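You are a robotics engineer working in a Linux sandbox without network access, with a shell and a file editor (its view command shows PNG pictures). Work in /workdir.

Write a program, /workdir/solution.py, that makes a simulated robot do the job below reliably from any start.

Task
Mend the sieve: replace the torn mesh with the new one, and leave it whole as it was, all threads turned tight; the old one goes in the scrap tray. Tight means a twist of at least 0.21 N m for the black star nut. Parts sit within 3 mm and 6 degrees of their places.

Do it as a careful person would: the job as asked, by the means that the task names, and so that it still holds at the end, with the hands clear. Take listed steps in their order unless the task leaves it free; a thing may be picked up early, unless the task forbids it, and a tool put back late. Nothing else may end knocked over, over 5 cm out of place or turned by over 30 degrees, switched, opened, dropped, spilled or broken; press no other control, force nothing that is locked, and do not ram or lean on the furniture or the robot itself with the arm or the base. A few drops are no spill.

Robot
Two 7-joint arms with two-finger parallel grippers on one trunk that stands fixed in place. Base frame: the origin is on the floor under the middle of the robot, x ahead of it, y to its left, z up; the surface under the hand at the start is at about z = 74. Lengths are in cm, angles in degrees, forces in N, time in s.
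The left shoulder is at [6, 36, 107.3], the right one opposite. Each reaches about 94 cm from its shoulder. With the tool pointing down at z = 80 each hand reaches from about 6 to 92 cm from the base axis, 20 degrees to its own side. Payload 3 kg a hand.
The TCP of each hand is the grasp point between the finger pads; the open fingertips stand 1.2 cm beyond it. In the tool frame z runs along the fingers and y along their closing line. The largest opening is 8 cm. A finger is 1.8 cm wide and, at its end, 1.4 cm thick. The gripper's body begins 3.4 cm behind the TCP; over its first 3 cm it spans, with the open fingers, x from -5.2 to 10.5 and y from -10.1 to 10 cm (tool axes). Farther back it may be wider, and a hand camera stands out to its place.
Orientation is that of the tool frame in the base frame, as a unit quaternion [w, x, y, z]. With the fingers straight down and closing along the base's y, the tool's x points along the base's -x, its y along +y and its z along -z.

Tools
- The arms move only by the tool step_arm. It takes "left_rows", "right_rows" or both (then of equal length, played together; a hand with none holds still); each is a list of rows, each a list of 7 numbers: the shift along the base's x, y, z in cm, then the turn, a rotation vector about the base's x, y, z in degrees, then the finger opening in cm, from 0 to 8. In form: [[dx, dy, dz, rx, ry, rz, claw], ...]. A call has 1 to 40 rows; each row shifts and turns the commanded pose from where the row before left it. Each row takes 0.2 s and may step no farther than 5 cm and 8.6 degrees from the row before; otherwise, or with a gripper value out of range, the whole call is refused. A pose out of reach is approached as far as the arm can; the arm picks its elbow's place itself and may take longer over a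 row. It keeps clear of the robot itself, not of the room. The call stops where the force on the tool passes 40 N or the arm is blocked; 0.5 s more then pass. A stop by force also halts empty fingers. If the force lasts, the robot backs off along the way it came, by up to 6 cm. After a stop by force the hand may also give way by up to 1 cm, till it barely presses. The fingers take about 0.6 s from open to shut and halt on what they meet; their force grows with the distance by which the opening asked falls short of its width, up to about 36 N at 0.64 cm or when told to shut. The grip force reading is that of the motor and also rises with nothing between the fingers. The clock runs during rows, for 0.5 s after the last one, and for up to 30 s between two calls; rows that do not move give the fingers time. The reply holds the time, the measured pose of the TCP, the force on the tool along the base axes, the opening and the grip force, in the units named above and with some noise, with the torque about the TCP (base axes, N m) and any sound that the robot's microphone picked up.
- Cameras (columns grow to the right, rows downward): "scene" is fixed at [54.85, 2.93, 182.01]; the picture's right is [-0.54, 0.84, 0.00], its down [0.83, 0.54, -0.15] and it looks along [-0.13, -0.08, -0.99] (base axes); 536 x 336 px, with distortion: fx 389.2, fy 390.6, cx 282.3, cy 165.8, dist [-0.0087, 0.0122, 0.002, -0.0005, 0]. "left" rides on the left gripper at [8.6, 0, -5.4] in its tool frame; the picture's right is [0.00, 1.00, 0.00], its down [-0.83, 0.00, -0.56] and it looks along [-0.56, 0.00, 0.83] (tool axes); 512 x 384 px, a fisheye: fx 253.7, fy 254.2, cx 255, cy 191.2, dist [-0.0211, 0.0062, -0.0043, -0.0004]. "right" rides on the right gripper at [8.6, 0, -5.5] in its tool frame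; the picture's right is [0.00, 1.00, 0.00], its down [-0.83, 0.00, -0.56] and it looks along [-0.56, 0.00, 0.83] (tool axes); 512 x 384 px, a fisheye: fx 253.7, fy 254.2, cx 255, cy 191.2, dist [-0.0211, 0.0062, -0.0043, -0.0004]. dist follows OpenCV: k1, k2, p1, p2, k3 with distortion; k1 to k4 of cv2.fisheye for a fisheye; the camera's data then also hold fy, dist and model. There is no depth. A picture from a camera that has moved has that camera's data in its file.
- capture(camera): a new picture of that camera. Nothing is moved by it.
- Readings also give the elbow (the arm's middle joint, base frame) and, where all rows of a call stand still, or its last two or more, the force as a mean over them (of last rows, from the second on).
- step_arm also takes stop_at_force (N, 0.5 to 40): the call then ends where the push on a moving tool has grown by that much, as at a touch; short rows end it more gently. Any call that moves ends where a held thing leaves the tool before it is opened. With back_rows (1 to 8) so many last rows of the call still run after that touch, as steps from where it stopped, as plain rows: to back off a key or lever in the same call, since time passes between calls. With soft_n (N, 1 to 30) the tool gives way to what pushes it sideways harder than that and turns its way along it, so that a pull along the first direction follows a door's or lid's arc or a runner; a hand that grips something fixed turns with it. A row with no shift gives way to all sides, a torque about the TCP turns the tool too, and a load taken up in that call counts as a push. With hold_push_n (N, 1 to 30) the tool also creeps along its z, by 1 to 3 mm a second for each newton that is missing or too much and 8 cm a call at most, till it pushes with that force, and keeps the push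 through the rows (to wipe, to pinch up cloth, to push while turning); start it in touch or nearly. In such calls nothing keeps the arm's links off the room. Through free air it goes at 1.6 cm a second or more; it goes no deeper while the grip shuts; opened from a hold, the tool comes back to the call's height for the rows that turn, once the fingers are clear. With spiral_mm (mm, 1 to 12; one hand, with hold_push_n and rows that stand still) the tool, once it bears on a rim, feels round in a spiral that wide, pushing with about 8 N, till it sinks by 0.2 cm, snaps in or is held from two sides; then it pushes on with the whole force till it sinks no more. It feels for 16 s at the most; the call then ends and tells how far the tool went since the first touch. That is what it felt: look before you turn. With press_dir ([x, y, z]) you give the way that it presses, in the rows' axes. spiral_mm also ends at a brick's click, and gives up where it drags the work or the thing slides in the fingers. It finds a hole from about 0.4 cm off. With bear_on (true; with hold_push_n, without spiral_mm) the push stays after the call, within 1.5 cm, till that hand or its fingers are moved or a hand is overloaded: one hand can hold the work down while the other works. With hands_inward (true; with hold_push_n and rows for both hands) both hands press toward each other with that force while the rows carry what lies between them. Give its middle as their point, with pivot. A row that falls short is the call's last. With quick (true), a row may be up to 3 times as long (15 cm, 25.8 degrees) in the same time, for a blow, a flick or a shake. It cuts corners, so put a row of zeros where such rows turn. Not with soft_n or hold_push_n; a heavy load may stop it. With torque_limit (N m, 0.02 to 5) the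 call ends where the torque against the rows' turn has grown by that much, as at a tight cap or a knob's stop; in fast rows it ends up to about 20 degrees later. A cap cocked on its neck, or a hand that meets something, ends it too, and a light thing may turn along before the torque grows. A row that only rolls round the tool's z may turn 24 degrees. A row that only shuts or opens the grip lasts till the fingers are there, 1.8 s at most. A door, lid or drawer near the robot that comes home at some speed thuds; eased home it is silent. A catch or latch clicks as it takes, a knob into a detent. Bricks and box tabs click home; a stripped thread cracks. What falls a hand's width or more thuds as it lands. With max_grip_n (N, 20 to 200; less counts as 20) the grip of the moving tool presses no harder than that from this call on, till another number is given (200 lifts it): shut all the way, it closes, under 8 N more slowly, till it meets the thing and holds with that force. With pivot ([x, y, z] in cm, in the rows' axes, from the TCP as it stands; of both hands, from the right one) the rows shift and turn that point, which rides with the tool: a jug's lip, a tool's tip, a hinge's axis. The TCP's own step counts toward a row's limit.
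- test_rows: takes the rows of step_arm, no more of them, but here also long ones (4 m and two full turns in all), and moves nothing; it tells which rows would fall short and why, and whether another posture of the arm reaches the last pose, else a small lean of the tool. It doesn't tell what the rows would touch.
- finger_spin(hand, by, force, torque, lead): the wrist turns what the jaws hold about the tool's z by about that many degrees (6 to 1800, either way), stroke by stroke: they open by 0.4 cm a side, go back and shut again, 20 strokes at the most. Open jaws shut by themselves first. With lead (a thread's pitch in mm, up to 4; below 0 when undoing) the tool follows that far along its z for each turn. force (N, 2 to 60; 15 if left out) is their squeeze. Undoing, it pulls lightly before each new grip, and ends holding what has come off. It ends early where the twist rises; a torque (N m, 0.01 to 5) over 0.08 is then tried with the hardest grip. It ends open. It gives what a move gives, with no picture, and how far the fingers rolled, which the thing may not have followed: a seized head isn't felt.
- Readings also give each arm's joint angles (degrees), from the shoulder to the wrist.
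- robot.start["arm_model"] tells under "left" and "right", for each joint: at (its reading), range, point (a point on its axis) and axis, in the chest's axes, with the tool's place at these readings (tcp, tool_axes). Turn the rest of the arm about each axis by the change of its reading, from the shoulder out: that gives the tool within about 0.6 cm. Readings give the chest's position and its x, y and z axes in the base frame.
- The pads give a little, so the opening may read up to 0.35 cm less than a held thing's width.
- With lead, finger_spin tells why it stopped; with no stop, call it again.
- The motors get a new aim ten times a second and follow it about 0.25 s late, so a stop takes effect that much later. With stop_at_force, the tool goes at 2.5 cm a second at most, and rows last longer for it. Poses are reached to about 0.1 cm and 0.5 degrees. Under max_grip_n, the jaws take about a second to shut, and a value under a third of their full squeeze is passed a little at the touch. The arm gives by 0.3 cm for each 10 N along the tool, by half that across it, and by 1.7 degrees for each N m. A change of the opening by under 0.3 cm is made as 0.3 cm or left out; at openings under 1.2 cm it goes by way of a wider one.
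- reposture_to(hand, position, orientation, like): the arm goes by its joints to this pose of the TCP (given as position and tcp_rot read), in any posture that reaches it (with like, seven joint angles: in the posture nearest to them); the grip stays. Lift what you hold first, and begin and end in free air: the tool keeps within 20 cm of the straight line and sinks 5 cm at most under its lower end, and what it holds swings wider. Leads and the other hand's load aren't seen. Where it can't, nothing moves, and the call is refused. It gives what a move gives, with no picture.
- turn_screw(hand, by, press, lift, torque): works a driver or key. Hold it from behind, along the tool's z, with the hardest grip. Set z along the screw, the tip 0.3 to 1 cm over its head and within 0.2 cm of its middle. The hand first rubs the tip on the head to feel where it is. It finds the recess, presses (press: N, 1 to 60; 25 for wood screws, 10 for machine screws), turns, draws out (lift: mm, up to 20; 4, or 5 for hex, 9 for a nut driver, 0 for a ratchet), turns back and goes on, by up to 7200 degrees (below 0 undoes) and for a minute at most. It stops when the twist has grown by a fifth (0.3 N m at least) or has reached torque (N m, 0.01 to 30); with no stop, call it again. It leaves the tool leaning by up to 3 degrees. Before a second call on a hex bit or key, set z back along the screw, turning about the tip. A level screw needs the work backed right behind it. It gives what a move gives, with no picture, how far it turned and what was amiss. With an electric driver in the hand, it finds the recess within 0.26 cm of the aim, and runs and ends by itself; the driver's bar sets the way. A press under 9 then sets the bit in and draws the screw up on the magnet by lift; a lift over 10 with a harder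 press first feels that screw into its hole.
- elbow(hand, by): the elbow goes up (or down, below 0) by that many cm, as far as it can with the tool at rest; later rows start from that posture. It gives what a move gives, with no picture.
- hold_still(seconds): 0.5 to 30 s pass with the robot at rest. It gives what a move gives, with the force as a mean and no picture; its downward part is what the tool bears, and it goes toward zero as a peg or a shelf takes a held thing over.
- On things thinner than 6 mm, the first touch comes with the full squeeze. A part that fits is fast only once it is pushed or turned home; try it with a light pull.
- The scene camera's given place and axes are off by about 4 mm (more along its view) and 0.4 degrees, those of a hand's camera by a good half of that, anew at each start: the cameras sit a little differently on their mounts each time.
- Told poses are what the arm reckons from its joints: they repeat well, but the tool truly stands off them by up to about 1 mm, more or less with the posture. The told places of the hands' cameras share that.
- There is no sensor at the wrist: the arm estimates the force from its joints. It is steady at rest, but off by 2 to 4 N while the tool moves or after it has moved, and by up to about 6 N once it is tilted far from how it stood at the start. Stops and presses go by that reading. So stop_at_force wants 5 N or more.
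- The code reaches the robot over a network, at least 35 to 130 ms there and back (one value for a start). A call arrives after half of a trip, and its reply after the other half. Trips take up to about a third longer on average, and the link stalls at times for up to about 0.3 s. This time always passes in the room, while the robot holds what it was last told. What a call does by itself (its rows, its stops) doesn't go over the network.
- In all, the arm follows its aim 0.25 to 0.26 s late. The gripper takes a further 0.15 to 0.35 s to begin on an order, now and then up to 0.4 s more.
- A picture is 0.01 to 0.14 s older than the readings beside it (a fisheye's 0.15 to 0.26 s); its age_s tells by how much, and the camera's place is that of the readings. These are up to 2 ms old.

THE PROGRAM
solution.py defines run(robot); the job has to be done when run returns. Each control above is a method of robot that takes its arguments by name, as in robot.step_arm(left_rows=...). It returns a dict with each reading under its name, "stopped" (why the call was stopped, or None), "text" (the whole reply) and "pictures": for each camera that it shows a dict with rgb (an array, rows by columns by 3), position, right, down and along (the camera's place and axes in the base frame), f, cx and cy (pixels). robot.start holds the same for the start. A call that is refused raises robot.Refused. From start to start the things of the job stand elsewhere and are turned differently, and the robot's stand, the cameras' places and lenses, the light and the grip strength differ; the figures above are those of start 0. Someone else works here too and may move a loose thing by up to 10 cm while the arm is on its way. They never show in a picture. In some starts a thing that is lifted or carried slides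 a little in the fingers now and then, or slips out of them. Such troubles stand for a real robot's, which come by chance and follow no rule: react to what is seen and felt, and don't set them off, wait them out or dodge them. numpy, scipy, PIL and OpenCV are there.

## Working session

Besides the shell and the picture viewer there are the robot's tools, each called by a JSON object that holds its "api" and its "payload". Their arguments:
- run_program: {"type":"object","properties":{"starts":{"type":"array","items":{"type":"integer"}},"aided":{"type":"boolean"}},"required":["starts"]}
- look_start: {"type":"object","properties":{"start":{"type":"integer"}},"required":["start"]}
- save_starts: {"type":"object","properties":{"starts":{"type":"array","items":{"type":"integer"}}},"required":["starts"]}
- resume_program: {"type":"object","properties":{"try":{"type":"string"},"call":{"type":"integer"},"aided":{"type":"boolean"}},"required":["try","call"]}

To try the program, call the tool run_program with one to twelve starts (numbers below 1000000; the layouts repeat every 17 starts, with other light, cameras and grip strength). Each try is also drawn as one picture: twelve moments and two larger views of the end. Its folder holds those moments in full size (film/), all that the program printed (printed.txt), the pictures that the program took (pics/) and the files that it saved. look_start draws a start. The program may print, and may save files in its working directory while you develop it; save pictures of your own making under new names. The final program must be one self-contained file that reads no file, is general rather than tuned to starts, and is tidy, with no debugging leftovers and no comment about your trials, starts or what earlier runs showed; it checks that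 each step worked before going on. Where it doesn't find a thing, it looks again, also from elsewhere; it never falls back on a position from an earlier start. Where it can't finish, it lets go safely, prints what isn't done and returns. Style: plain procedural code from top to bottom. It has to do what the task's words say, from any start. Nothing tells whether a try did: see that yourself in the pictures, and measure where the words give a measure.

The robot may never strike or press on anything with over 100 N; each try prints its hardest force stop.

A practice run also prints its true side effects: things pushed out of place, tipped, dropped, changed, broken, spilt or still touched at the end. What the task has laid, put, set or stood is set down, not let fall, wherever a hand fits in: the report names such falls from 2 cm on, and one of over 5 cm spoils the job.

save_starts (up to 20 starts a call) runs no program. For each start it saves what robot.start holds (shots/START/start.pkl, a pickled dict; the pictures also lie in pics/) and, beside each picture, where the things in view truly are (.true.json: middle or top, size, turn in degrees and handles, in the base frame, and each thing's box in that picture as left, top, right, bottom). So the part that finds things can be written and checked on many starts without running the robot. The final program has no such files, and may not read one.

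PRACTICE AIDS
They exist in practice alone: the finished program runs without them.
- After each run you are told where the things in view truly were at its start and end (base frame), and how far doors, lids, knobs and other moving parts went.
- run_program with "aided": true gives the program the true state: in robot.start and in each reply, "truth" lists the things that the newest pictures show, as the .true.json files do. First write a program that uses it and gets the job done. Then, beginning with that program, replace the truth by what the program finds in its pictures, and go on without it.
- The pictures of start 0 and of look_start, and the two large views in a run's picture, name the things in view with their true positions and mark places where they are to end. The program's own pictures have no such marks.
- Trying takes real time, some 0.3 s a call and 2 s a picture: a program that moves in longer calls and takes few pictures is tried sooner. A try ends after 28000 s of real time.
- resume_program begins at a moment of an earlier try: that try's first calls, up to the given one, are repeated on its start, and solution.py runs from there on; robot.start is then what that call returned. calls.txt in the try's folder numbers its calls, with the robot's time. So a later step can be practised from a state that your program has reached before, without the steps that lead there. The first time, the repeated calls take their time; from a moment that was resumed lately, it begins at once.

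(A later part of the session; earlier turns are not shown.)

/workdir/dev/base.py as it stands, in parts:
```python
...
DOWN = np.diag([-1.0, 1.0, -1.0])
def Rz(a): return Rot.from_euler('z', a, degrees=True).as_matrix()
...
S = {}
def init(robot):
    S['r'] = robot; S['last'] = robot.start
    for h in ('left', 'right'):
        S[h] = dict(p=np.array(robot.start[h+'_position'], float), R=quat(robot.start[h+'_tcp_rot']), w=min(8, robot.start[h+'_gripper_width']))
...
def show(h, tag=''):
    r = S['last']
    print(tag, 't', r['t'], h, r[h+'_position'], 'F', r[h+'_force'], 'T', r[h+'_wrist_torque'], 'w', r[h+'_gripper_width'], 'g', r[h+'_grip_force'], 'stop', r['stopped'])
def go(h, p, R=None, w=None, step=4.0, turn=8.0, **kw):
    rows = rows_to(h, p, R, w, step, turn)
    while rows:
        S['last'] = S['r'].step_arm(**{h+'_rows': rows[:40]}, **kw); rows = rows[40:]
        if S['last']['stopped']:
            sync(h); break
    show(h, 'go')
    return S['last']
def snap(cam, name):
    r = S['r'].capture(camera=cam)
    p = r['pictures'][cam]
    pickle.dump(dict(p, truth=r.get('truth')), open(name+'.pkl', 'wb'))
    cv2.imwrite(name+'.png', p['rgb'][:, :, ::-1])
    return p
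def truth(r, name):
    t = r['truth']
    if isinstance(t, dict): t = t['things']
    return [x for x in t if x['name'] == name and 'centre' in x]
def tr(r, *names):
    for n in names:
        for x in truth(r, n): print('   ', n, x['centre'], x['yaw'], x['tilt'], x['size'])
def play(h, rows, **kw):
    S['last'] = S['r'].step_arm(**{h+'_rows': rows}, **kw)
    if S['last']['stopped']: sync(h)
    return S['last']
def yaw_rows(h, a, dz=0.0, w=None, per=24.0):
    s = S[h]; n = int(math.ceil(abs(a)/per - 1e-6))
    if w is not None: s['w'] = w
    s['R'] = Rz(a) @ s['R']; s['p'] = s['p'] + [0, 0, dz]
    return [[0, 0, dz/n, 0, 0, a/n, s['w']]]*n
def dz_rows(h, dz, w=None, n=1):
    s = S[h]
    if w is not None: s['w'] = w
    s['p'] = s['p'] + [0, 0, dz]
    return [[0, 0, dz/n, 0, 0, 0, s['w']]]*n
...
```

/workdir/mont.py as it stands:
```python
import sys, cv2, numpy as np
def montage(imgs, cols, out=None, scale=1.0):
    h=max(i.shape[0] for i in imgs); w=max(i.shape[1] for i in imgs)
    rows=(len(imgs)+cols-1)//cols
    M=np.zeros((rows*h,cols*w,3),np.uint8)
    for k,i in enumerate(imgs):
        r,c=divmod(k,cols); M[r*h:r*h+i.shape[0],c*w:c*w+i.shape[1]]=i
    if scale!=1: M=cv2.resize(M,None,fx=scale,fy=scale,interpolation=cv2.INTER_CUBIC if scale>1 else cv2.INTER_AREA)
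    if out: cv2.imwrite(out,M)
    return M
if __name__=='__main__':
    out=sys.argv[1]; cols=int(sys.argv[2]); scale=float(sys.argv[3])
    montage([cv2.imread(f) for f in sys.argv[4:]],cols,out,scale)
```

View /workdir/view/a.png

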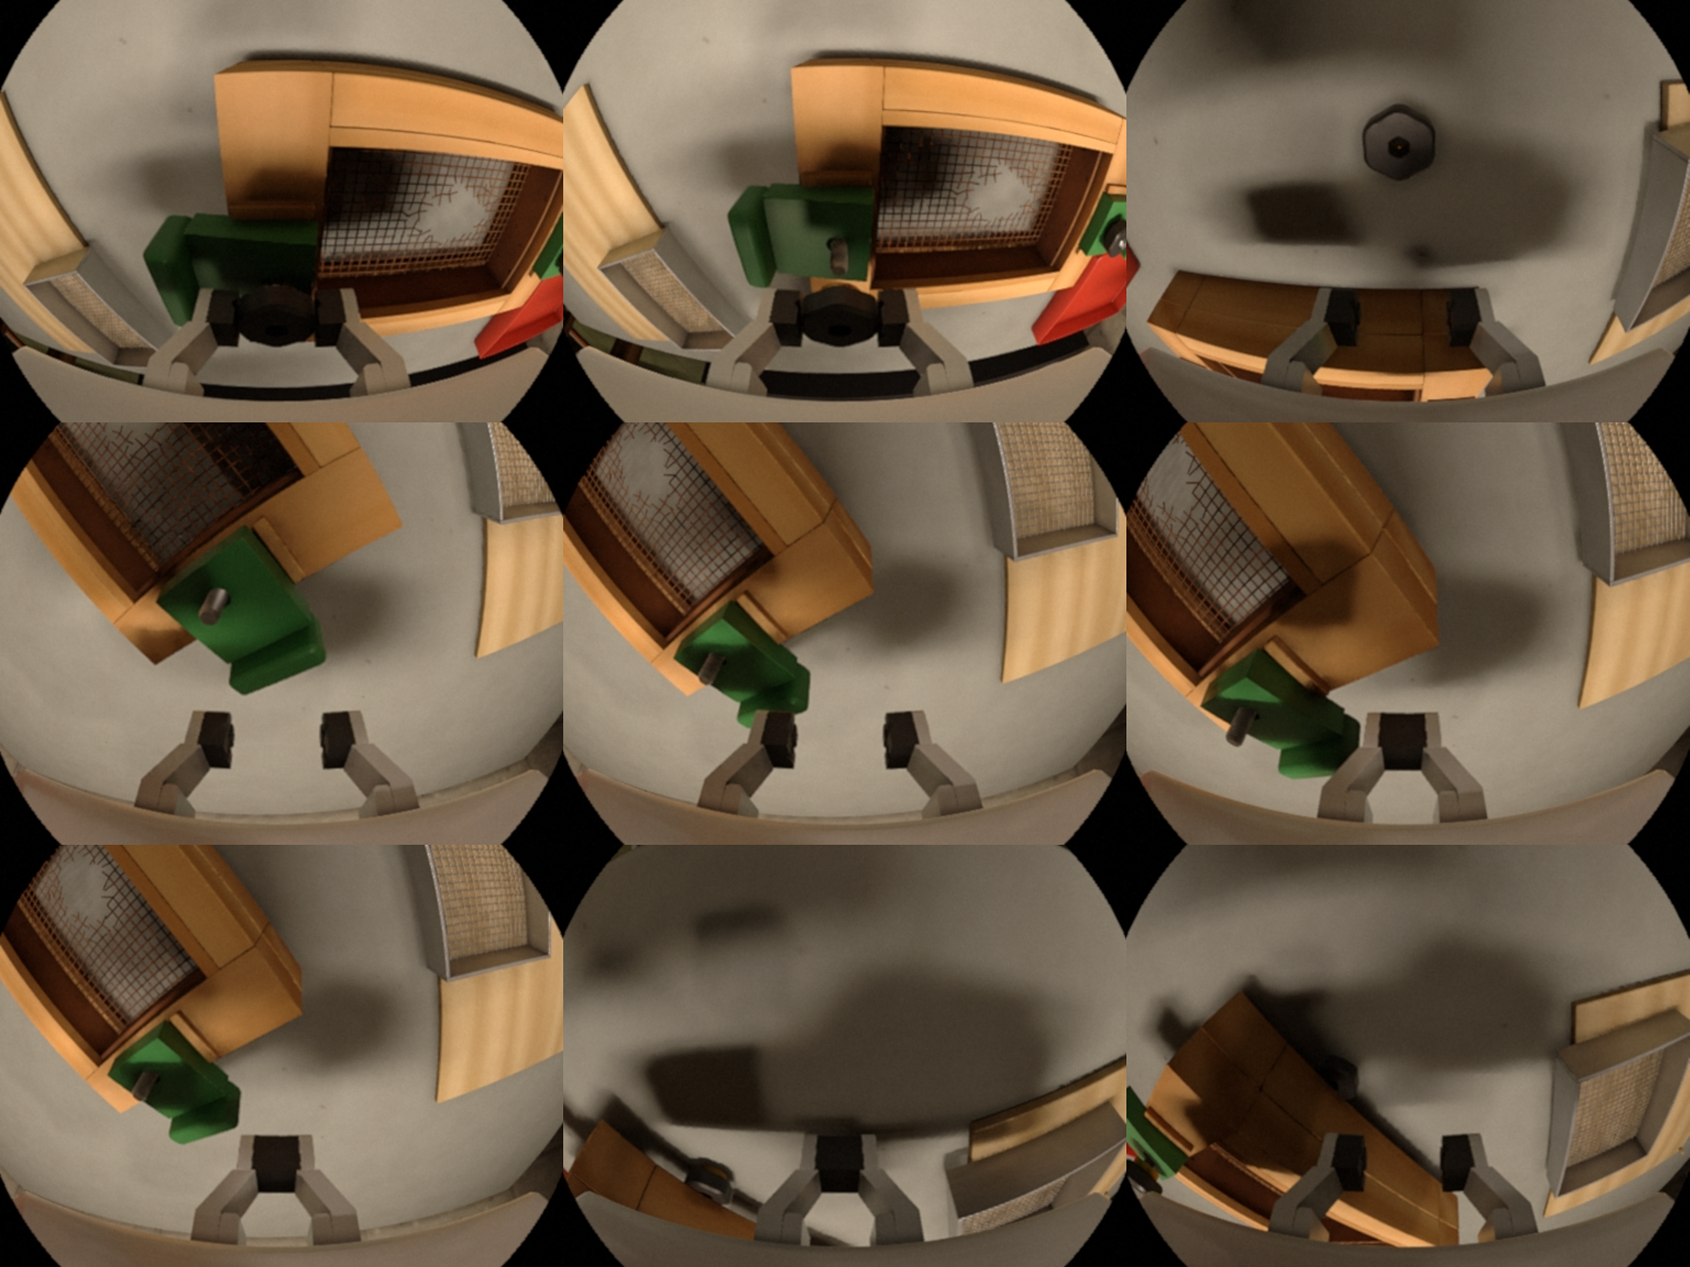

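View /workdir/view/b.png

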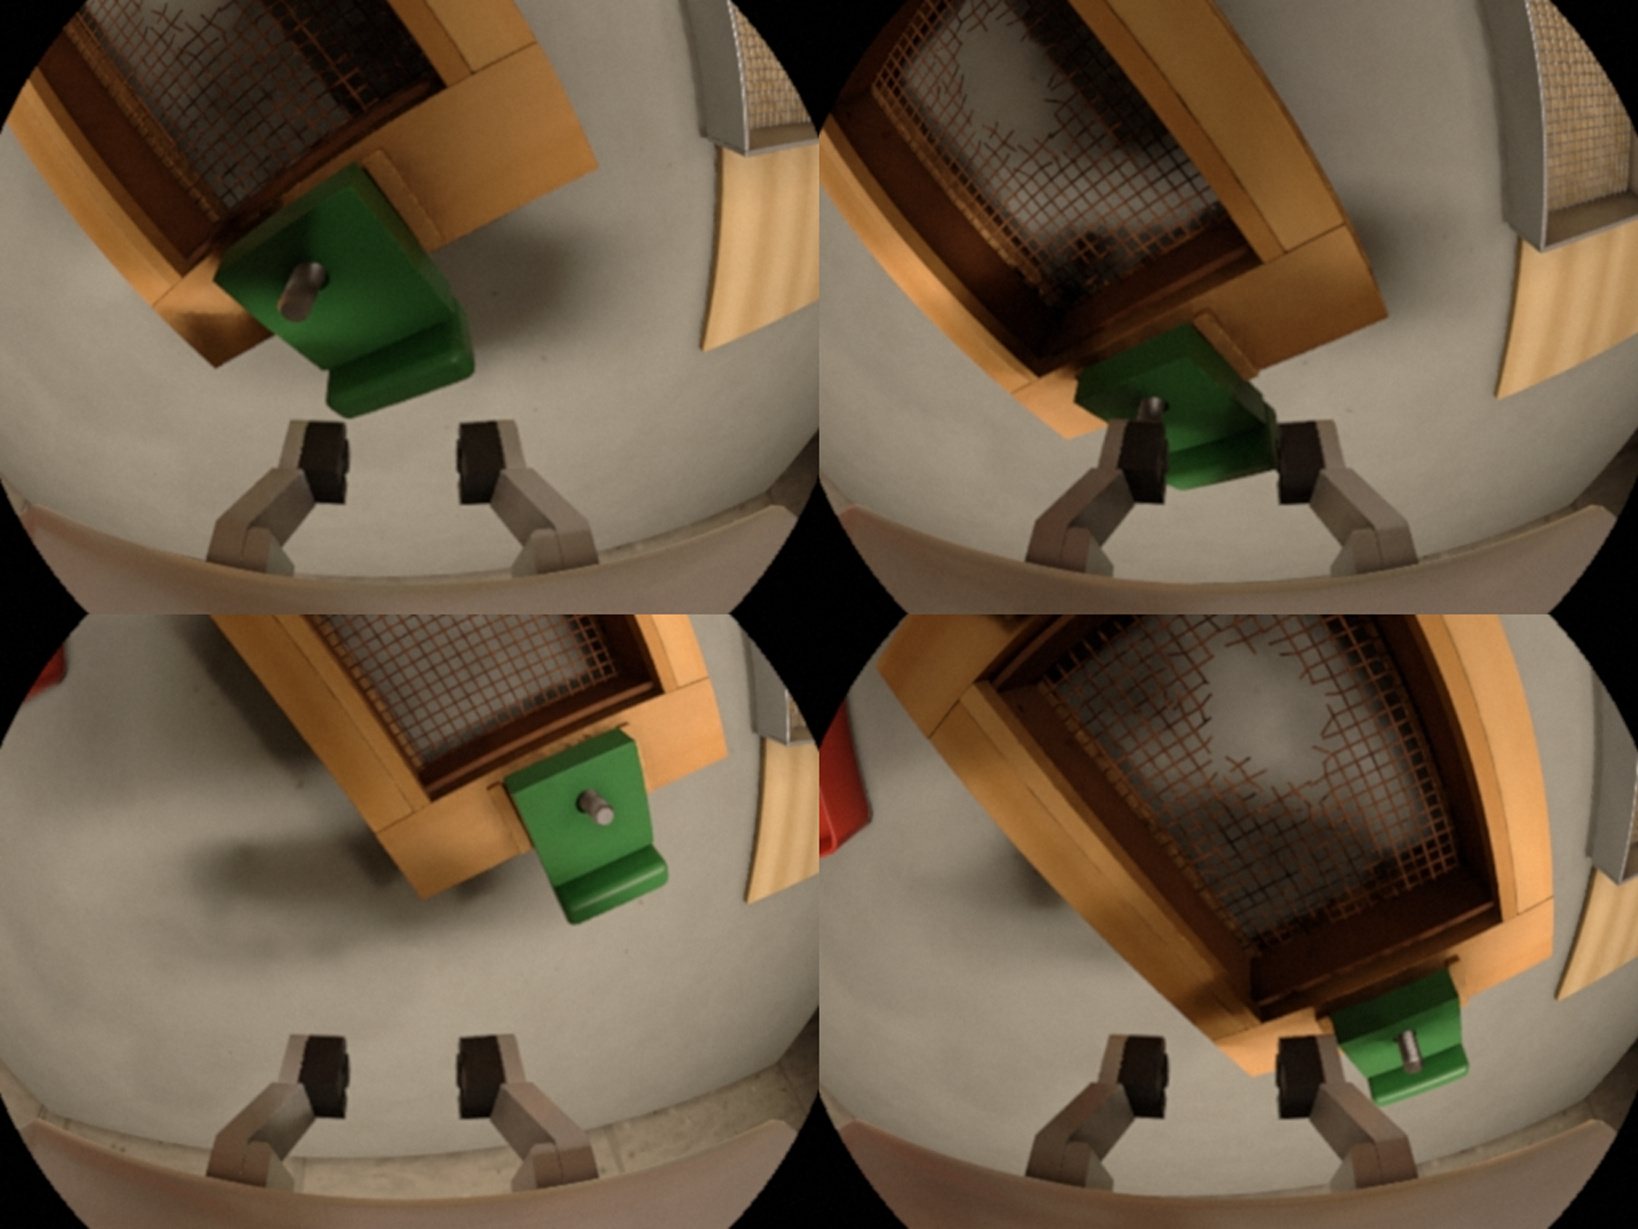

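```bash
cd /workdir; grep -n "15[0-9]\.[0-9] s" runs/005_start0/calls.txt; cat > dev/e5.py <<'EOF'
def grip(h, w): play(h, dz_rows(h, 0, w)); show(h, 'grip')
def chk(r):
    assert not r['stopped'], r['stopped']
def run(robot):
    init(robot); h = 'left'
    S[h]['p'][:2] = [64.43, -3.45]; S[h]['R'] = Rz(59) @ DOWN; S[h]['w'] = 0
    for k in range(1):
        play(h, dz_rows(h, 0, 3.5) + yaw_rows(h, -240))
        play(h, dz_rows(h, 0, 0.0) + yaw_rows(h, 180, 0.0)); show(h, 'turned')
    go(h, [64.4, -3.45, 86], step=1)
    r = robot.capture(camera=h); tr(r, 'sieve base frame', 'black star nut')
    assert truth(r, 'sieve base frame')[0]['centre'][2] < 78.7
    go(h, [47, 4, 86]); go(h, [47, 4, 76.5]); go(h, [47, 4, 75.5], step=0.3, stop_at_force=6)
    grip(h, 3.5); go(h, [47, 4, 88])
    go(h, [68, 16.7, 87]); snap(h, 'h1')
    go(h, [64.8, 20.85, 87], w=3.0)
    chk(go(h, [64.85, 20.85, 82.75], w=3.0)); snap(h, 'h3')
    grip(h, 0); snap(h, 'h4')
    go(h, [64.85, 20.85, 87.5], step=1); r = snap(h, 'h5')
    go(h, [42, 22, 87.5]); go(h, [42, 22, 77.5]); go(h, [42, 22, 76.7], step=0.3, stop_at_force=6); snap(h, 'h6')
    grip(h, 3); go(h, [42, 22, 82]); go(h, [46, 18, 82]); snap(h, 'h7');  go(h, [46, 18, 88])
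    go(h, [68, 16.7, 86]); snap(h, 'f1')
    go(h, [63, 16.7, 86]); snap(h, 'f2')
    go(h, [64.3, -7.55, 87]); chk(go(h, [64.3, -7.55, 82.75], w=3.0))
    grip(h, 0)
    go(h, [64.3, -7.55, 87.5], step=1)
    go(h, [41, -3, 87.5]); go(h, [41, -3, 77.5]); go(h, [41, -3, 76.7], step=0.3, stop_at_force=6)
    grip(h, 3); go(h, [41, -3, 88])
    go(h, [70, 6.7, 90]); snap(h, 'f3')
    go(h, [62, 6.7, 86]); snap(h, 'f4')
    go(h, [68, 6.7, 86]); snap(h, 'f5')
    go(h, [60, 6.7, 86], Rz(-91) @ DOWN); snap(h, 'f6')
    go(h, [57.6, 6.8, 84], w=4.0); snap(h, 'f7')
    go(h, [57.6, 6.8, 80.2], stop_at_force=8); snap(h, 'f8')
    grip(h, 0); snap(h, 'f9')
    go(h, [57.6, 6.8, 82], step=0.5); snap(h, 'f10')
    go(h, [57.6, 6.8, 88], step=1); snap(h, 'f11')
    r = robot.capture(camera=h); tr(r, 'sieve base frame', 'sieve clamp frame', 'torn mesh')
EOF
cat dev/base.py dev/e5.py > solution.py
```

```text
69:69 153.1 s step_arm
70:70 156.3 s step_arm
71:71 157.6 s step_arm
72:72 158.9 s step_arm
```

{"api": "resume_program", "payload": {"try": "005_start0", "call": 70, "aided": true}}

```text
start 0: the program ran to its end; ended at 220 s after 59 calls; force stops 0; side effects: sieve top is still touched; picture: runs/006_start0/film.png
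truly, at the start (base frame, cm): sieve base frame middle [64.5, 6.7, 78.6], turned -91.0 degrees; new mesh middle [51.5, 35.4, 76.4], turned -163.0 degrees; sieve clamp frame middle [64.5, 6.7, 78.9], turned -91.0 degrees; green sieve handle middle [64.8, 18.4, 81.3], turned 89.0 degrees; green sieve handle middle [64.3, -5.0, 81.3], turned -91.0 degrees; black star nut middle [64.8, 16.8, 82.1], turned -91.0 degrees; black star nut middle [64.3, -3.4, 82.1], turned -91.0 degrees; torn mesh middle [64.5, 6.7, 77.5], turned -91.0 degrees; scrap tray top [48.0, -24.1, 74.4], turned -89.0 degrees; scrap tray middle [48.0, -24.1, 75.7], turned -89.0 degrees; mesh board middle [54.9, 46.5, 75.1], turned -74.0 degrees
truly, at the end (base frame, cm): sieve base frame middle [64.2, 6.5, 78.6], turned -91.0 degrees; new mesh middle [51.5, 35.4, 76.4], turned -163.0 degrees; sieve clamp frame middle [64.1, 6.5, 86.8], turned -91.0 degrees; green sieve handle middle [42.0, 17.9, 75.4], turned 93.0 degrees; green sieve handle middle [41.1, -0.5, 75.4], turned -91.0 degrees; black star nut middle [46.9, 13.9, 74.8], turned 90.0 degrees; black star nut middle [47.0, 3.9, 74.8], turned 88.0 degrees; torn mesh middle [64.1, 6.5, 77.5], turned -91.0 degrees; scrap tray top [48.0, -24.1, 74.4], turned -89.0 degrees; scrap tray middle [48.0, -24.1, 75.7], turned -89.0 degrees; mesh board middle [54.9, 46.5, 75.1], turned -74.0 degrees
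, -0.15] w 3.0 g 0.1 stop None
go t 188.4 left [46.01, 17.96, 87.97] F [1.1, 0.8, 0.4] T [0.12, 0.02, -0.17] w 3.0 g 0.1 stop None
go t 190.2 left [68.04, 16.66, 86.0] F [-0.6, -0.6, 2.5] T [0.16, 0.05, -0.28] w 3.0 g 0.0 stop None
go t 191.2 left [62.95, 16.66, 85.96] F [2.8, 1.4, 0.3] T [-0.13, 0.34, 0.0] w 3.0 g 0.1 stop None
go t 193.3 left [64.37, -7.58, 87.02] F [0.3, 1.2, 0.5] T [-0.01, -0.08, -0.15] w 3.0 g 0.0 stop None
go t 194.3 left [64.36, -7.57, 82.81] F [0.8, 0.0, 1.1] T [0.12, 0.03, -0.2] w 3.0 g 0.1 stop None
grip t 195.5 left [64.36, -7.57, 82.8] F [0.9, 0.3, 0.7] T [-0.07, 0.04, -0.18] w 1.29 g 35.7 stop None
go t 197.1 left [64.32, -7.57, 87.47] F [0.2, 0.5, 0.7] T [-0.01, 0.12, -0.08] w 1.29 g 35.9 stop None
go t 198.8 left [41.07, -3.01, 87.51] F [0.3, -0.9, 0.4] T [0.22, 0.17, -0.05] w 1.29 g 35.4 stop None
go t 200.0 left [41.06, -3.03, 77.56] F [0.4, -0.1, 0.4] T [0.1, -0.04, -0.06] w 1.29 g 36.1 stop None
go t 201.4 left [41.1, -2.97, 76.89] F [-0.1, 1.1, 1.5] T [0.08, 0.07, -0.13] w 1.29 g 36.3 stop stopped in row 3 (left hand): the force on the tool changed by as much as was asked; the commanded pose now lies on the row's line, as far along as the tool got
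grip t 202.6 left [41.09, -2.98, 76.89] F [0.0, 1.1, 1.5] T [0.08, 0.09, -0.13] w 3.0 g 0.0 stop None
go t 203.8 left [40.99, -3.06, 87.91] F [-0.1, 0.1, 0.0] T [0.17, -0.05, -0.13] w 3.0 g 0.1 stop None
go t 206.1 left [69.97, 6.72, 89.97] F [-0.2, 1.0, 0.1] T [-0.04, -0.06, -0.1] w 3.0 g 0.0 stop None
go t 207.4 left [61.97, 6.68, 85.97] F [0.4, 0.6, 1.4] T [0.0, 0.04, -0.13] w 3.0 g 0.1 stop None
go t 208.5 left [67.88, 6.65, 86.0] F [0.3, 0.4, 1.4] T [-0.02, 0.05, -0.3] w 3.0 g 0.2 stop None
go t 211.6 left [59.87, 6.66, 86.01] F [1.9, 0.8, 1.6] T [0.12, 0.3, 0.01] w 3.0 g 0.1 stop None
go t 212.9 left [57.46, 6.77, 84.04] F [0.9, 1.2, 1.6] T [0.1, 0.27, 0.16] w 4.03 g 0.0 stop None
go t 215.2 left [57.49, 6.78, 80.19] F [-0.4, 1.5, 1.9] T [-0.05, -0.05, -0.02] w 4.03 g 0.0 stop None
grip t 216.4 left [57.48, 6.79, 80.21] F [-1.3, 1.0, 4.0] T [0.22, -0.02, -0.1] w 2.58 g 35.5 stop None
go t 217.9 left [57.45, 6.75, 81.99] F [0.2, 0.8, -0.3] T [0.02, 0.02, -0.26] w 2.58 g 36.2 stop None
go t 219.8 left [57.45, 6.77, 88.02] F [0.5, 0.3, -1.2] T [-0.03, 0.26, -0.16] w 2.58 g 35.3 stop None
    sieve base frame [64.2, 6.5, 78.6] -91.0 0 [24.0, 16.0, 9.2]
    sieve clamp frame [64.1, 6.5, 86.8] -91.0 0 [24.0, 16.0, 2.9]
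    torn mesh [64.1, 6.5, 77.5] -91.0 0 [16.1, 11.9, 3.0]
```

```bash
cd /workdir; D=$(ls -d runs/* | tail -1); echo $D; grep -v "^go " $D/printed.txt | cut -c1-200; grep "^go " $D/printed.txt | grep -v "stop None"; cd $D; python3 ../../mont.py ../../view/a.png 3 1.1 h1.png h3.png h4.png h5.png h6.png h7.png f1.png f2.png f3.png; python3 ../../mont.py ../../view/b.png 3 1.1 f4.png f5.png f6.png f7.png f8.png f9.png f10.png f11.png 
```

```text
runs/006_start0
turned t 162.4 left [64.46, -3.47, 83.69] F [1.9, 0.3, 3.3] T [0.24, 0.31, -0.02] w 2.93 g 35.4 stop None
    sieve base frame [64.5, 6.6, 78.6] -91.0 0 [24.0, 16.0, 9.2]
    black star nut [46.9, 13.9, 74.8] 90.0 0 [3.0, 3.0, 1.6]
    black star nut [64.4, -3.5, 85.2] 88.0 0 [3.0, 3.0, 1.6]
grip t 169.1 left [47.01, 3.99, 75.51] F [1.3, 0.3, 0.9] T [0.08, 0.23, -0.11] w 3.5 g 0.1 stop None
grip t 175.8 left [64.88, 20.81, 82.82] F [-0.1, 2.0, 1.9] T [0.17, 0.06, 0.0] w 1.37 g 36.0 stop None
grip t 185.4 left [41.99, 22.07, 78.02] F [0.6, -0.8, 2.1] T [0.07, 0.04, -0.11] w 3.0 g 0.0 stop None
grip t 195.5 left [64.36, -7.57, 82.8] F [0.9, 0.3, 0.7] T [-0.07, 0.04, -0.18] w 1.29 g 35.7 stop None
grip t 202.6 left [41.09, -2.98, 76.89] F [0.0, 1.1, 1.5] T [0.08, 0.09, -0.13] w 3.0 g 0.0 stop None
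grip t 216.4 left [57.48, 6.79, 80.21] F [-1.3, 1.0, 4.0] T [0.22, -0.02, -0.1] w 2.58 g 35.5 stop None
    sieve base frame [64.2, 6.5, 78.6] -91.0 0 [24.0, 16.0, 9.2]
    sieve clamp frame [64.1, 6.5, 86.8] -91.0 0 [24.0, 16.0, 2.9]
    torn mesh [64.1, 6.5, 77.5] -91.0 0 [16.1, 11.9, 3.0]
go t 180.6 left [42.03, 21.9, 81.71] F [0.4, 0.7, 1.8] T [0.08, 0.15, -0.21] w 0.0 g 27.1 stop stopped in row 2 (left hand): the held thing left the tool; the commanded pose is now the measured one
go t 184.1 left [41.99, 22.07, 78.02] F [0.5, -0.5, 2.6] T [0.14, 0.0, -0.04] w 0.0 g 27.5 stop stopped in row 15 (left hand): the force on the tool changed by as much as was asked; the commanded pose now lies on the row's line, as far along as the tool got
go t 201.4 left [41.1, -2.97, 76.89] F [-0.1, 1.1, 1.5] T [0.08, 0.07, -0.13] w 1.29 g 36.3 stop stopped in row 3 (left hand): the force on the tool changed by as much as was asked; the commanded pose now lies on the row's line, as far along as the tool got
```

View /workdir/view/a.png

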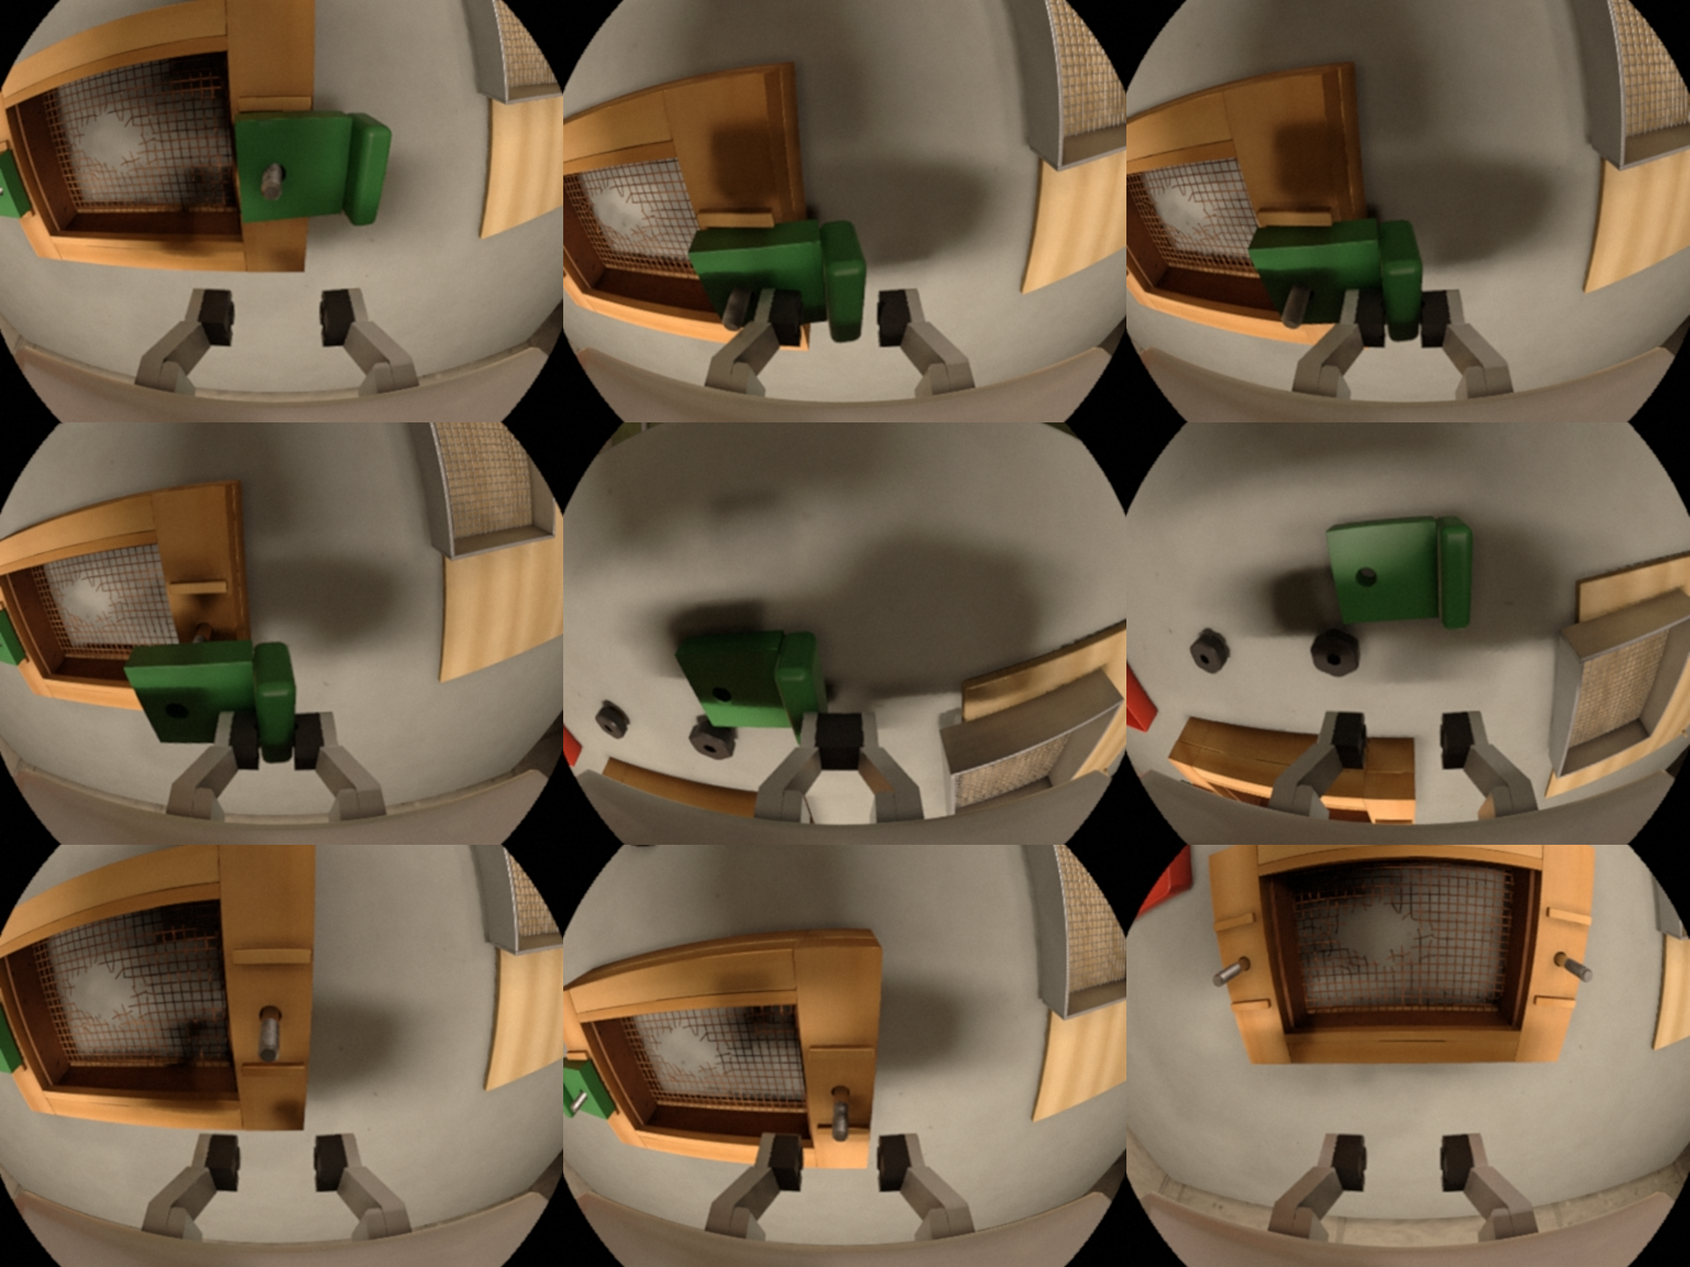

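View /workdir/view/b.png

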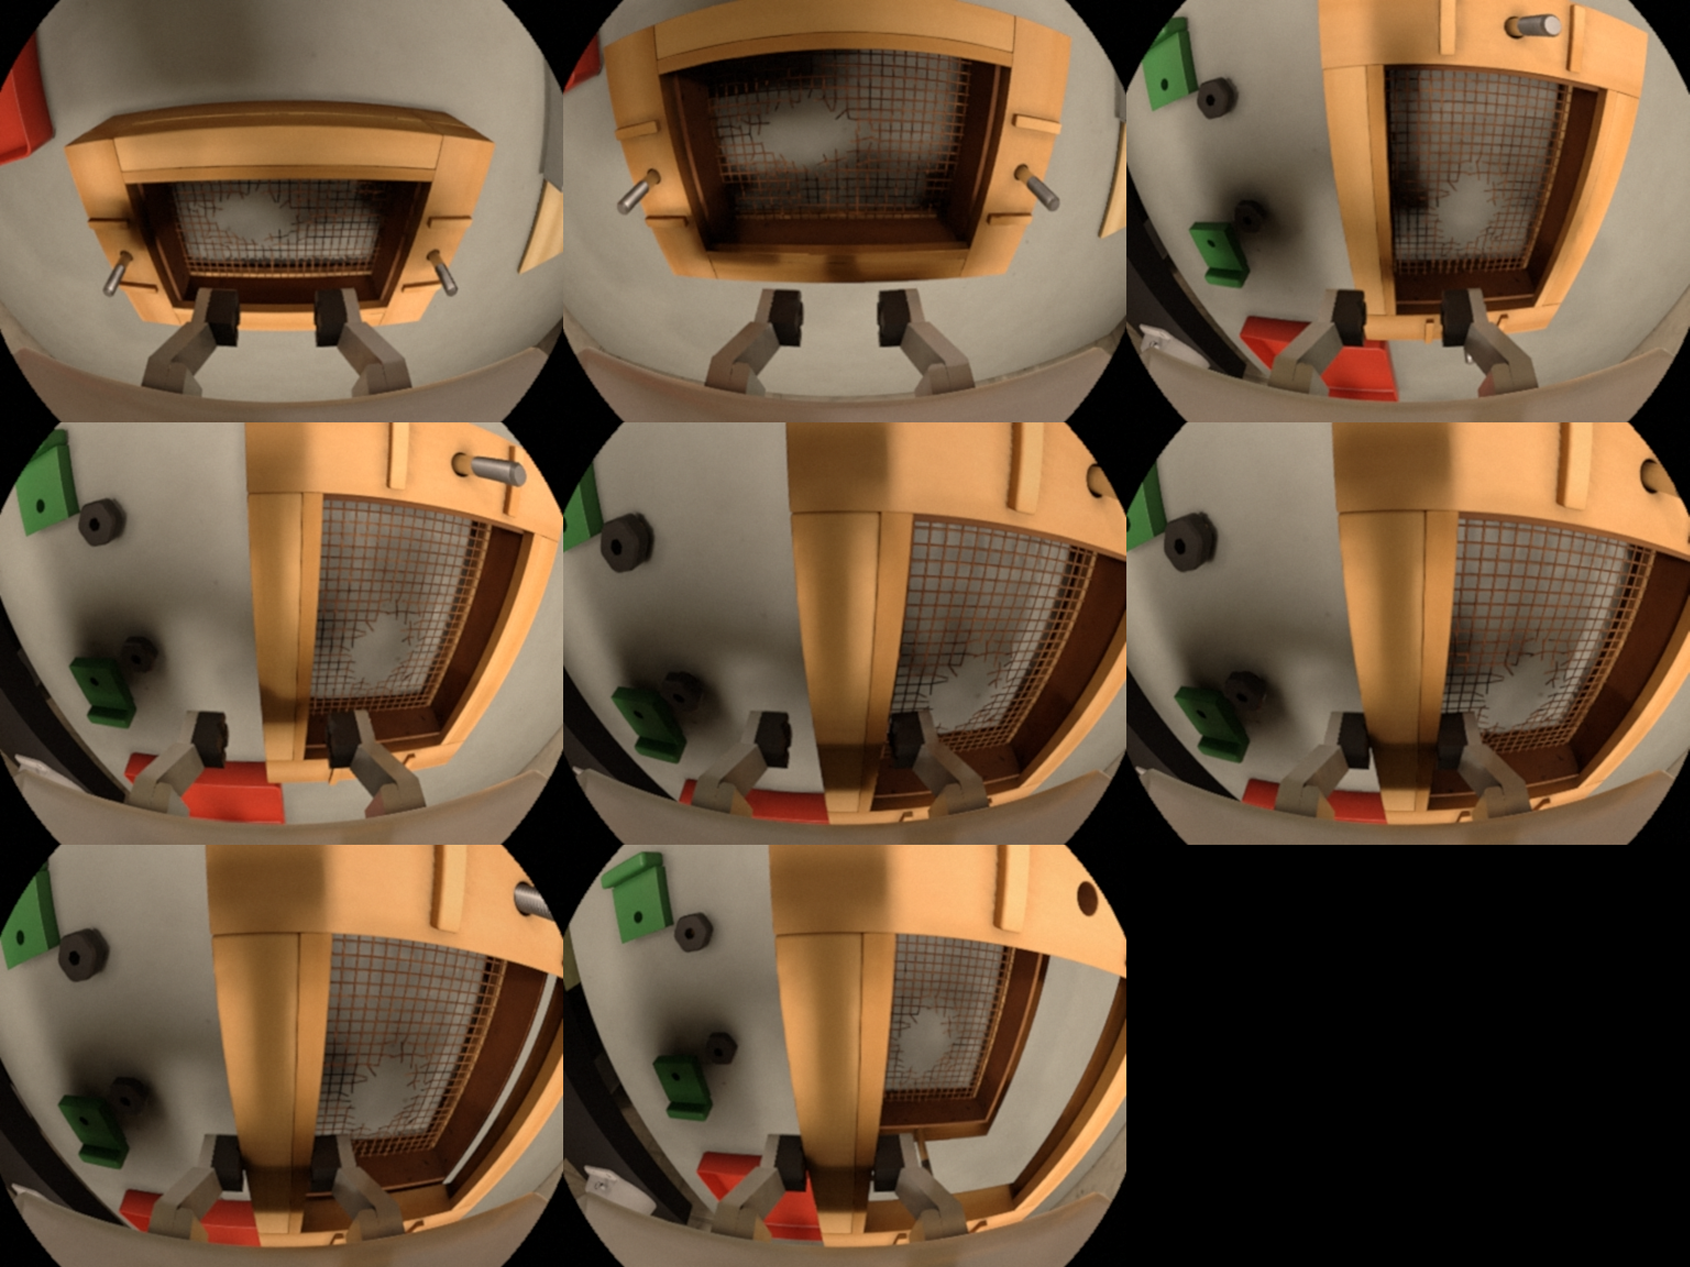

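```bash
cd /workdir; tail -3 runs/006_start0/calls.txt; cat > dev/e6.py <<'EOF'
def grip(h, w): play(h, dz_rows(h, 0, w)); show(h, 'grip')
def chk(r):
    assert not r['stopped'], r['stopped']
def run(robot):
    init(robot); h = 'left'
    S[h]['R'] = Rz(-91) @ DOWN; S[h]['w'] = 0
    for tgt in ([78, 22, 80], [80, 22, 77], [82, 22, 77], [84, 22, 77], [86, 22, 77]):
        d = np.array(tgt) - S[h]['p']
        r = robot.test_rows(left_rows=[[*map(float, d), 0, 0, 0, 0]]); print(tgt, r['text'][:400], list(r.keys()))
    chk(go(h, [78, 20, 88])); chk(go(h, [78, 20, 77.5])); go(h, [78, 20, 76.3], step=0.3, stop_at_force=6); snap(h, 'g0')
    grip(h, 4); go(h, [78, 20, 86]); snap(h, 'g1')
    go(h, [78, 15, 92]); snap(h, 'g2')
    go(h, [64.2, 2, 92]); snap(h, 'm0')
    go(h, [58.3, 6.6, 84], w=3); snap(h, 'm1')
    go(h, [58.3, 6.6, 79.0], stop_at_force=8); snap(h, 'm2')
    grip(h, 0); snap(h, 'm3')
    chk(go(h, [58.3, 6.6, 88], step=1)); snap(h, 'm4')
    r = robot.capture(camera=h); tr(r, 'sieve base frame', 'sieve clamp frame', 'torn mesh')
    chk(go(h, [43, -22, 88])); chk(go(h, [43, -22, 79])); go(h, [43, -22, 77.0], step=0.3, stop_at_force=6); snap(h, 'm5')
    grip(h, 3); go(h, [43, -22, 88]); snap(h, 'm6')
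    go(h, [64.2, 2, 92]); snap(h, 'b0')
    go(h, [64.2, 8, 86]); snap(h, 'b1')
    go(h, [70, 6.5, 90], Rz(-1) @ DOWN); snap(h, 'b2')
    go(h, [62, 6.5, 86]); snap(h, 'b3')
    go(h, [68, 16.5, 86]); snap(h, 'b4')
    go(h, [56, 35.4, 92]); snap(h, 'n0')
    a = math.radians(17); m = np.array([51.5, 35.4]) + 5.85*np.array([-math.sin(a), math.cos(a)])
    go(h, [m[0], m[1], 84], Rz(17) @ DOWN); snap(h, 'n1')
    go(h, [m[0], m[1], 77.7], stop_at_force=8); snap(h, 'n2')
    grip(h, 0); snap(h, 'n3')
    chk(go(h, [m[0], m[1], 88], step=1)); snap(h, 'n4')
    r = robot.capture(camera=h); tr(r, 'sieve base frame', 'new mesh', 'torn mesh')
EOF
cat dev/base.py dev/e6.py > solution.py
```

```text
127 219.8 s step_arm
128 219.8 s capture
129 219.9 s capture
```

{"api": "resume_program", "payload": {"try": "006_start0", "call": 127, "aided": true}}

```text
start 0: the program ran to its end; ended at 264 s after 53 calls; force stops 2, the hardest at 40 N; side effects: mesh new is still touched; picture: runs/007_start0/film.png
truly, at the start (base frame, cm): sieve base frame middle [64.5, 6.7, 78.6], turned -91.0 degrees; new mesh middle [51.5, 35.4, 76.4], turned -163.0 degrees; sieve clamp frame middle [64.5, 6.7, 78.9], turned -91.0 degrees; green sieve handle middle [64.8, 18.4, 81.3], turned 89.0 degrees; green sieve handle middle [64.3, -5.0, 81.3], turned -91.0 degrees; black star nut middle [64.8, 16.8, 82.1], turned -91.0 degrees; black star nut middle [64.3, -3.4, 82.1], turned -91.0 degrees; torn mesh middle [64.5, 6.7, 77.5], turned -91.0 degrees; scrap tray top [48.0, -24.1, 74.4], turned -89.0 degrees; scrap tray middle [48.0, -24.1, 75.7], turned -89.0 degrees; mesh board middle [54.9, 46.5, 75.1], turned -74.0 degrees
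truly, at the end (base frame, cm): sieve base frame middle [64.1, 6.5, 78.6], turned -91.0 degrees; new mesh middle [51.4, 35.4, 86.7], turned -163.0 degrees; sieve clamp frame middle [84.6, 19.6, 75.4], turned -91.0 degrees; green sieve handle middle [41.7, 19.4, 75.4], turned 89.0 degrees; green sieve handle middle [41.1, -0.5, 75.4], turned -91.0 degrees; black star nut middle [46.9, 13.9, 74.8], turned 90.0 degrees; black star nut middle [47.0, 3.9, 74.8], turned 88.0 degrees; torn mesh middle [55.2, -13.5, 79.0], turned -101.0 degrees; scrap tray top [48.0, -24.1, 74.4], turned -89.0 degrees; mesh board middle [54.9, 46.5, 75.1], turned -74.0 degrees; scrap tray middle [48.0, -24.1, 75.7], turned -89.0 degrees
ft [58.29, 6.53, 79.1] F [0.2, 0.9, 1.5] T [0.16, 0.0, -0.04] w 2.96 g 0.1 stop None
grip t 233.2 left [58.29, 6.53, 79.07] F [-0.4, 0.5, 2.8] T [-0.06, 0.03, -0.15] w 0.23 g 36.1 stop None
go t 235.6 left [58.23, 6.59, 88.06] F [0.5, 0.2, -1.0] T [-0.05, 0.22, -0.07] w 0.23 g 36.1 stop None
    sieve base frame [64.1, 6.4, 78.6] -91.0 0 [24.0, 16.0, 9.2]
    sieve clamp frame [84.6, 19.6, 75.4] -91.0 0 [24.0, 16.0, 2.9]
    torn mesh [64.0, 6.5, 86.5] -91.0 0 [16.1, 11.9, 3.0]
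go t 237.8 left [47.33, -13.92, 88.01] F [1.2, 0.1, 0.9] T [0.09, 0.16, -0.25] w 0.23 g 35.5 stop None
go t 239.0 left [47.47, -14.17, 80.36] F [-1.4, 3.6, 25.7] T [0.2, 0.14, 0.03] w 0.27 g 35.5 stop None
go t 240.0 left [47.56, -14.22, 80.38] F [1.5, 0.2, 2.9] T [-0.11, 0.11, -0.18] w 0.27 g 36.2 stop stopped in row 2 (left hand): the force on the tool changed by as much as was asked; the commanded pose now lies on the row's line, as far along as the tool got
grip t 241.3 left [47.52, -14.21, 80.23] F [0.9, 0.3, 1.7] T [0.07, 0.04, 0.08] w 2.96 g 0.0 stop None
go t 242.1 left [47.03, -15.0, 81.08] F [1.9, 0.8, 0.7] T [0.02, 0.22, -0.11] w 2.96 g 0.2 stop None
go t 244.6 left [68.22, 9.04, 85.06] F [0.4, -0.5, 1.5] T [0.22, 0.07, 0.01] w 2.96 g 0.0 stop None
go t 246.1 left [68.31, 14.49, 79.61] F [1.3, -0.6, 2.0] T [0.27, 0.06, 0.01] w 2.96 g 0.1 stop stopped in row 3 (left hand): the force on the tool passed its limit at 40 N (the readings are from after the stop); the commanded pose is now the measured one
go t 249.2 left [69.84, 6.35, 90.02] F [-0.1, 1.1, 1.1] T [0.17, 0.11, 0.11] w 2.96 g 0.0 stop None
go t 250.4 left [61.92, 6.46, 86.04] F [1.5, 0.1, 2.4] T [0.06, 0.23, -0.08] w 2.96 g 0.0 stop None
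go t 251.7 left [67.92, 16.38, 86.1] F [-0.2, 0.3, 0.9] T [0.18, -0.1, -0.22] w 2.96 g 0.1 stop None
go t 254.3 left [56.02, 35.19, 92.05] F [1.7, 0.2, 0.9] T [0.34, 0.12, -0.15] w 2.96 g 0.0 stop None
go t 255.6 left [49.78, 40.84, 84.1] F [0.0, 0.2, 2.2] T [0.15, 0.06, 0.04] w 2.96 g 0.1 stop None
go t 259.6 left [49.7, 40.92, 77.77] F [0.3, 0.1, 1.6] T [0.27, 0.0, -0.19] w 2.96 g 0.0 stop None
grip t 261.1 left [49.7, 40.94, 77.78] F [0.7, 0.8, 1.5] T [-0.01, 0.22, -0.22] w 0.27 g 36.5 stop None
go t 263.9 left [49.67, 40.87, 88.09] F [0.1, -0.1, 0.9] T [0.13, 0.0, -0.17] w 0.27 g 35.5 stop None
    sieve base frame [64.1, 6.5, 78.6] -91.0 0 [24.0, 16.0, 9.2]
    new mesh [51.4, 35.4, 86.7] -163.0 0 [16.1, 11.9, 3.0]
    torn mesh [55.2, -13.5, 79.0] -101.0 0 [16.1, 11.9, 3.0]
```

```bash
cd /workdir; D=$(ls -d runs/* | tail -1); echo $D; grep -v "^go " $D/printed.txt | cut -c1-500; grep "^go " $D/printed.txt | grep -v "stop None"; cd $D; python3 ../../mont.py ../../view/a.png 3 1.1 g1.png g2.png m0.png m2.png m3.png m4.png m6.png n1.png n4.png; python3 ../../mont.py ../../view/b.png 2 1.6 b0.png b2.png b3.png b4.png 
```

```text
runs/007_start0
[78, 22, 80] every row is in reach ['stopped', 'text', 'every row is in reach', 'truth', 'pictures']
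[80, 22, 77] every row is in reach ['stopped', 'text', 'every row is in reach', 'truth', 'pictures']
[82, 22, 77] every row is in reach ['stopped', 'text', 'every row is in reach', 'truth', 'pictures']
[84, 22, 77] every row is in reach ['stopped', 'text', 'every row is in reach', 'truth', 'pictures']
[86, 22, 77] left hand would fall short: row 1 (row 1: the arm is stretched; short by 1.3 cm and 0.0 degrees; no clear posture reaches the last pose from here; it does with the tool turned by [0.0, -30.0, 0.0] degrees about the base axes) ['stopped', 'text', 'left hand would fall short', 'truth', 'pictures']
grip t 224.0 left [77.97, 19.91, 76.28] F [-0.1, 1.0, 1.8] T [-0.04, -0.17, -0.2] w 3.95 g 0.1 stop None
grip t 233.2 left [58.29, 6.53, 79.07] F [-0.4, 0.5, 2.8] T [-0.06, 0.03, -0.15] w 0.23 g 36.1 stop None
    sieve base frame [64.1, 6.4, 78.6] -91.0 0 [24.0, 16.0, 9.2]
    sieve clamp frame [84.6, 19.6, 75.4] -91.0 0 [24.0, 16.0, 2.9]
    torn mesh [64.0, 6.5, 86.5] -91.0 0 [16.1, 11.9, 3.0]
grip t 241.3 left [47.52, -14.21, 80.23] F [0.9, 0.3, 1.7] T [0.07, 0.04, 0.08] w 2.96 g 0.0 stop None
grip t 261.1 left [49.7, 40.94, 77.78] F [0.7, 0.8, 1.5] T [-0.01, 0.22, -0.22] w 0.27 g 36.5 stop None
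    sieve base frame [64.1, 6.5, 78.6] -91.0 0 [24.0, 16.0, 9.2]
    new mesh [51.4, 35.4, 86.7] -163.0 0 [16.1, 11.9, 3.0]
    torn mesh [55.2, -13.5, 79.0] -101.0 0 [16.1, 11.9, 3.0]
go t 240.0 left [47.56, -14.22, 80.38] F [1.5, 0.2, 2.9] T [-0.11, 0.11, -0.18] w 0.27 g 36.2 stop stopped in row 2 (left hand): the force on the tool changed by as much as was asked; the commanded pose now lies on the row's line, as far along as the tool got
go t 246.1 left [68.31, 14.49, 79.61] F [1.3, -0.6, 2.0] T [0.27, 0.06, 0.01] w 2.96 g 0.1 stop stopped in row 3 (left hand): the force on the tool passed its limit at 40 N (the readings are from after the stop); the commanded pose is now the measured one
```

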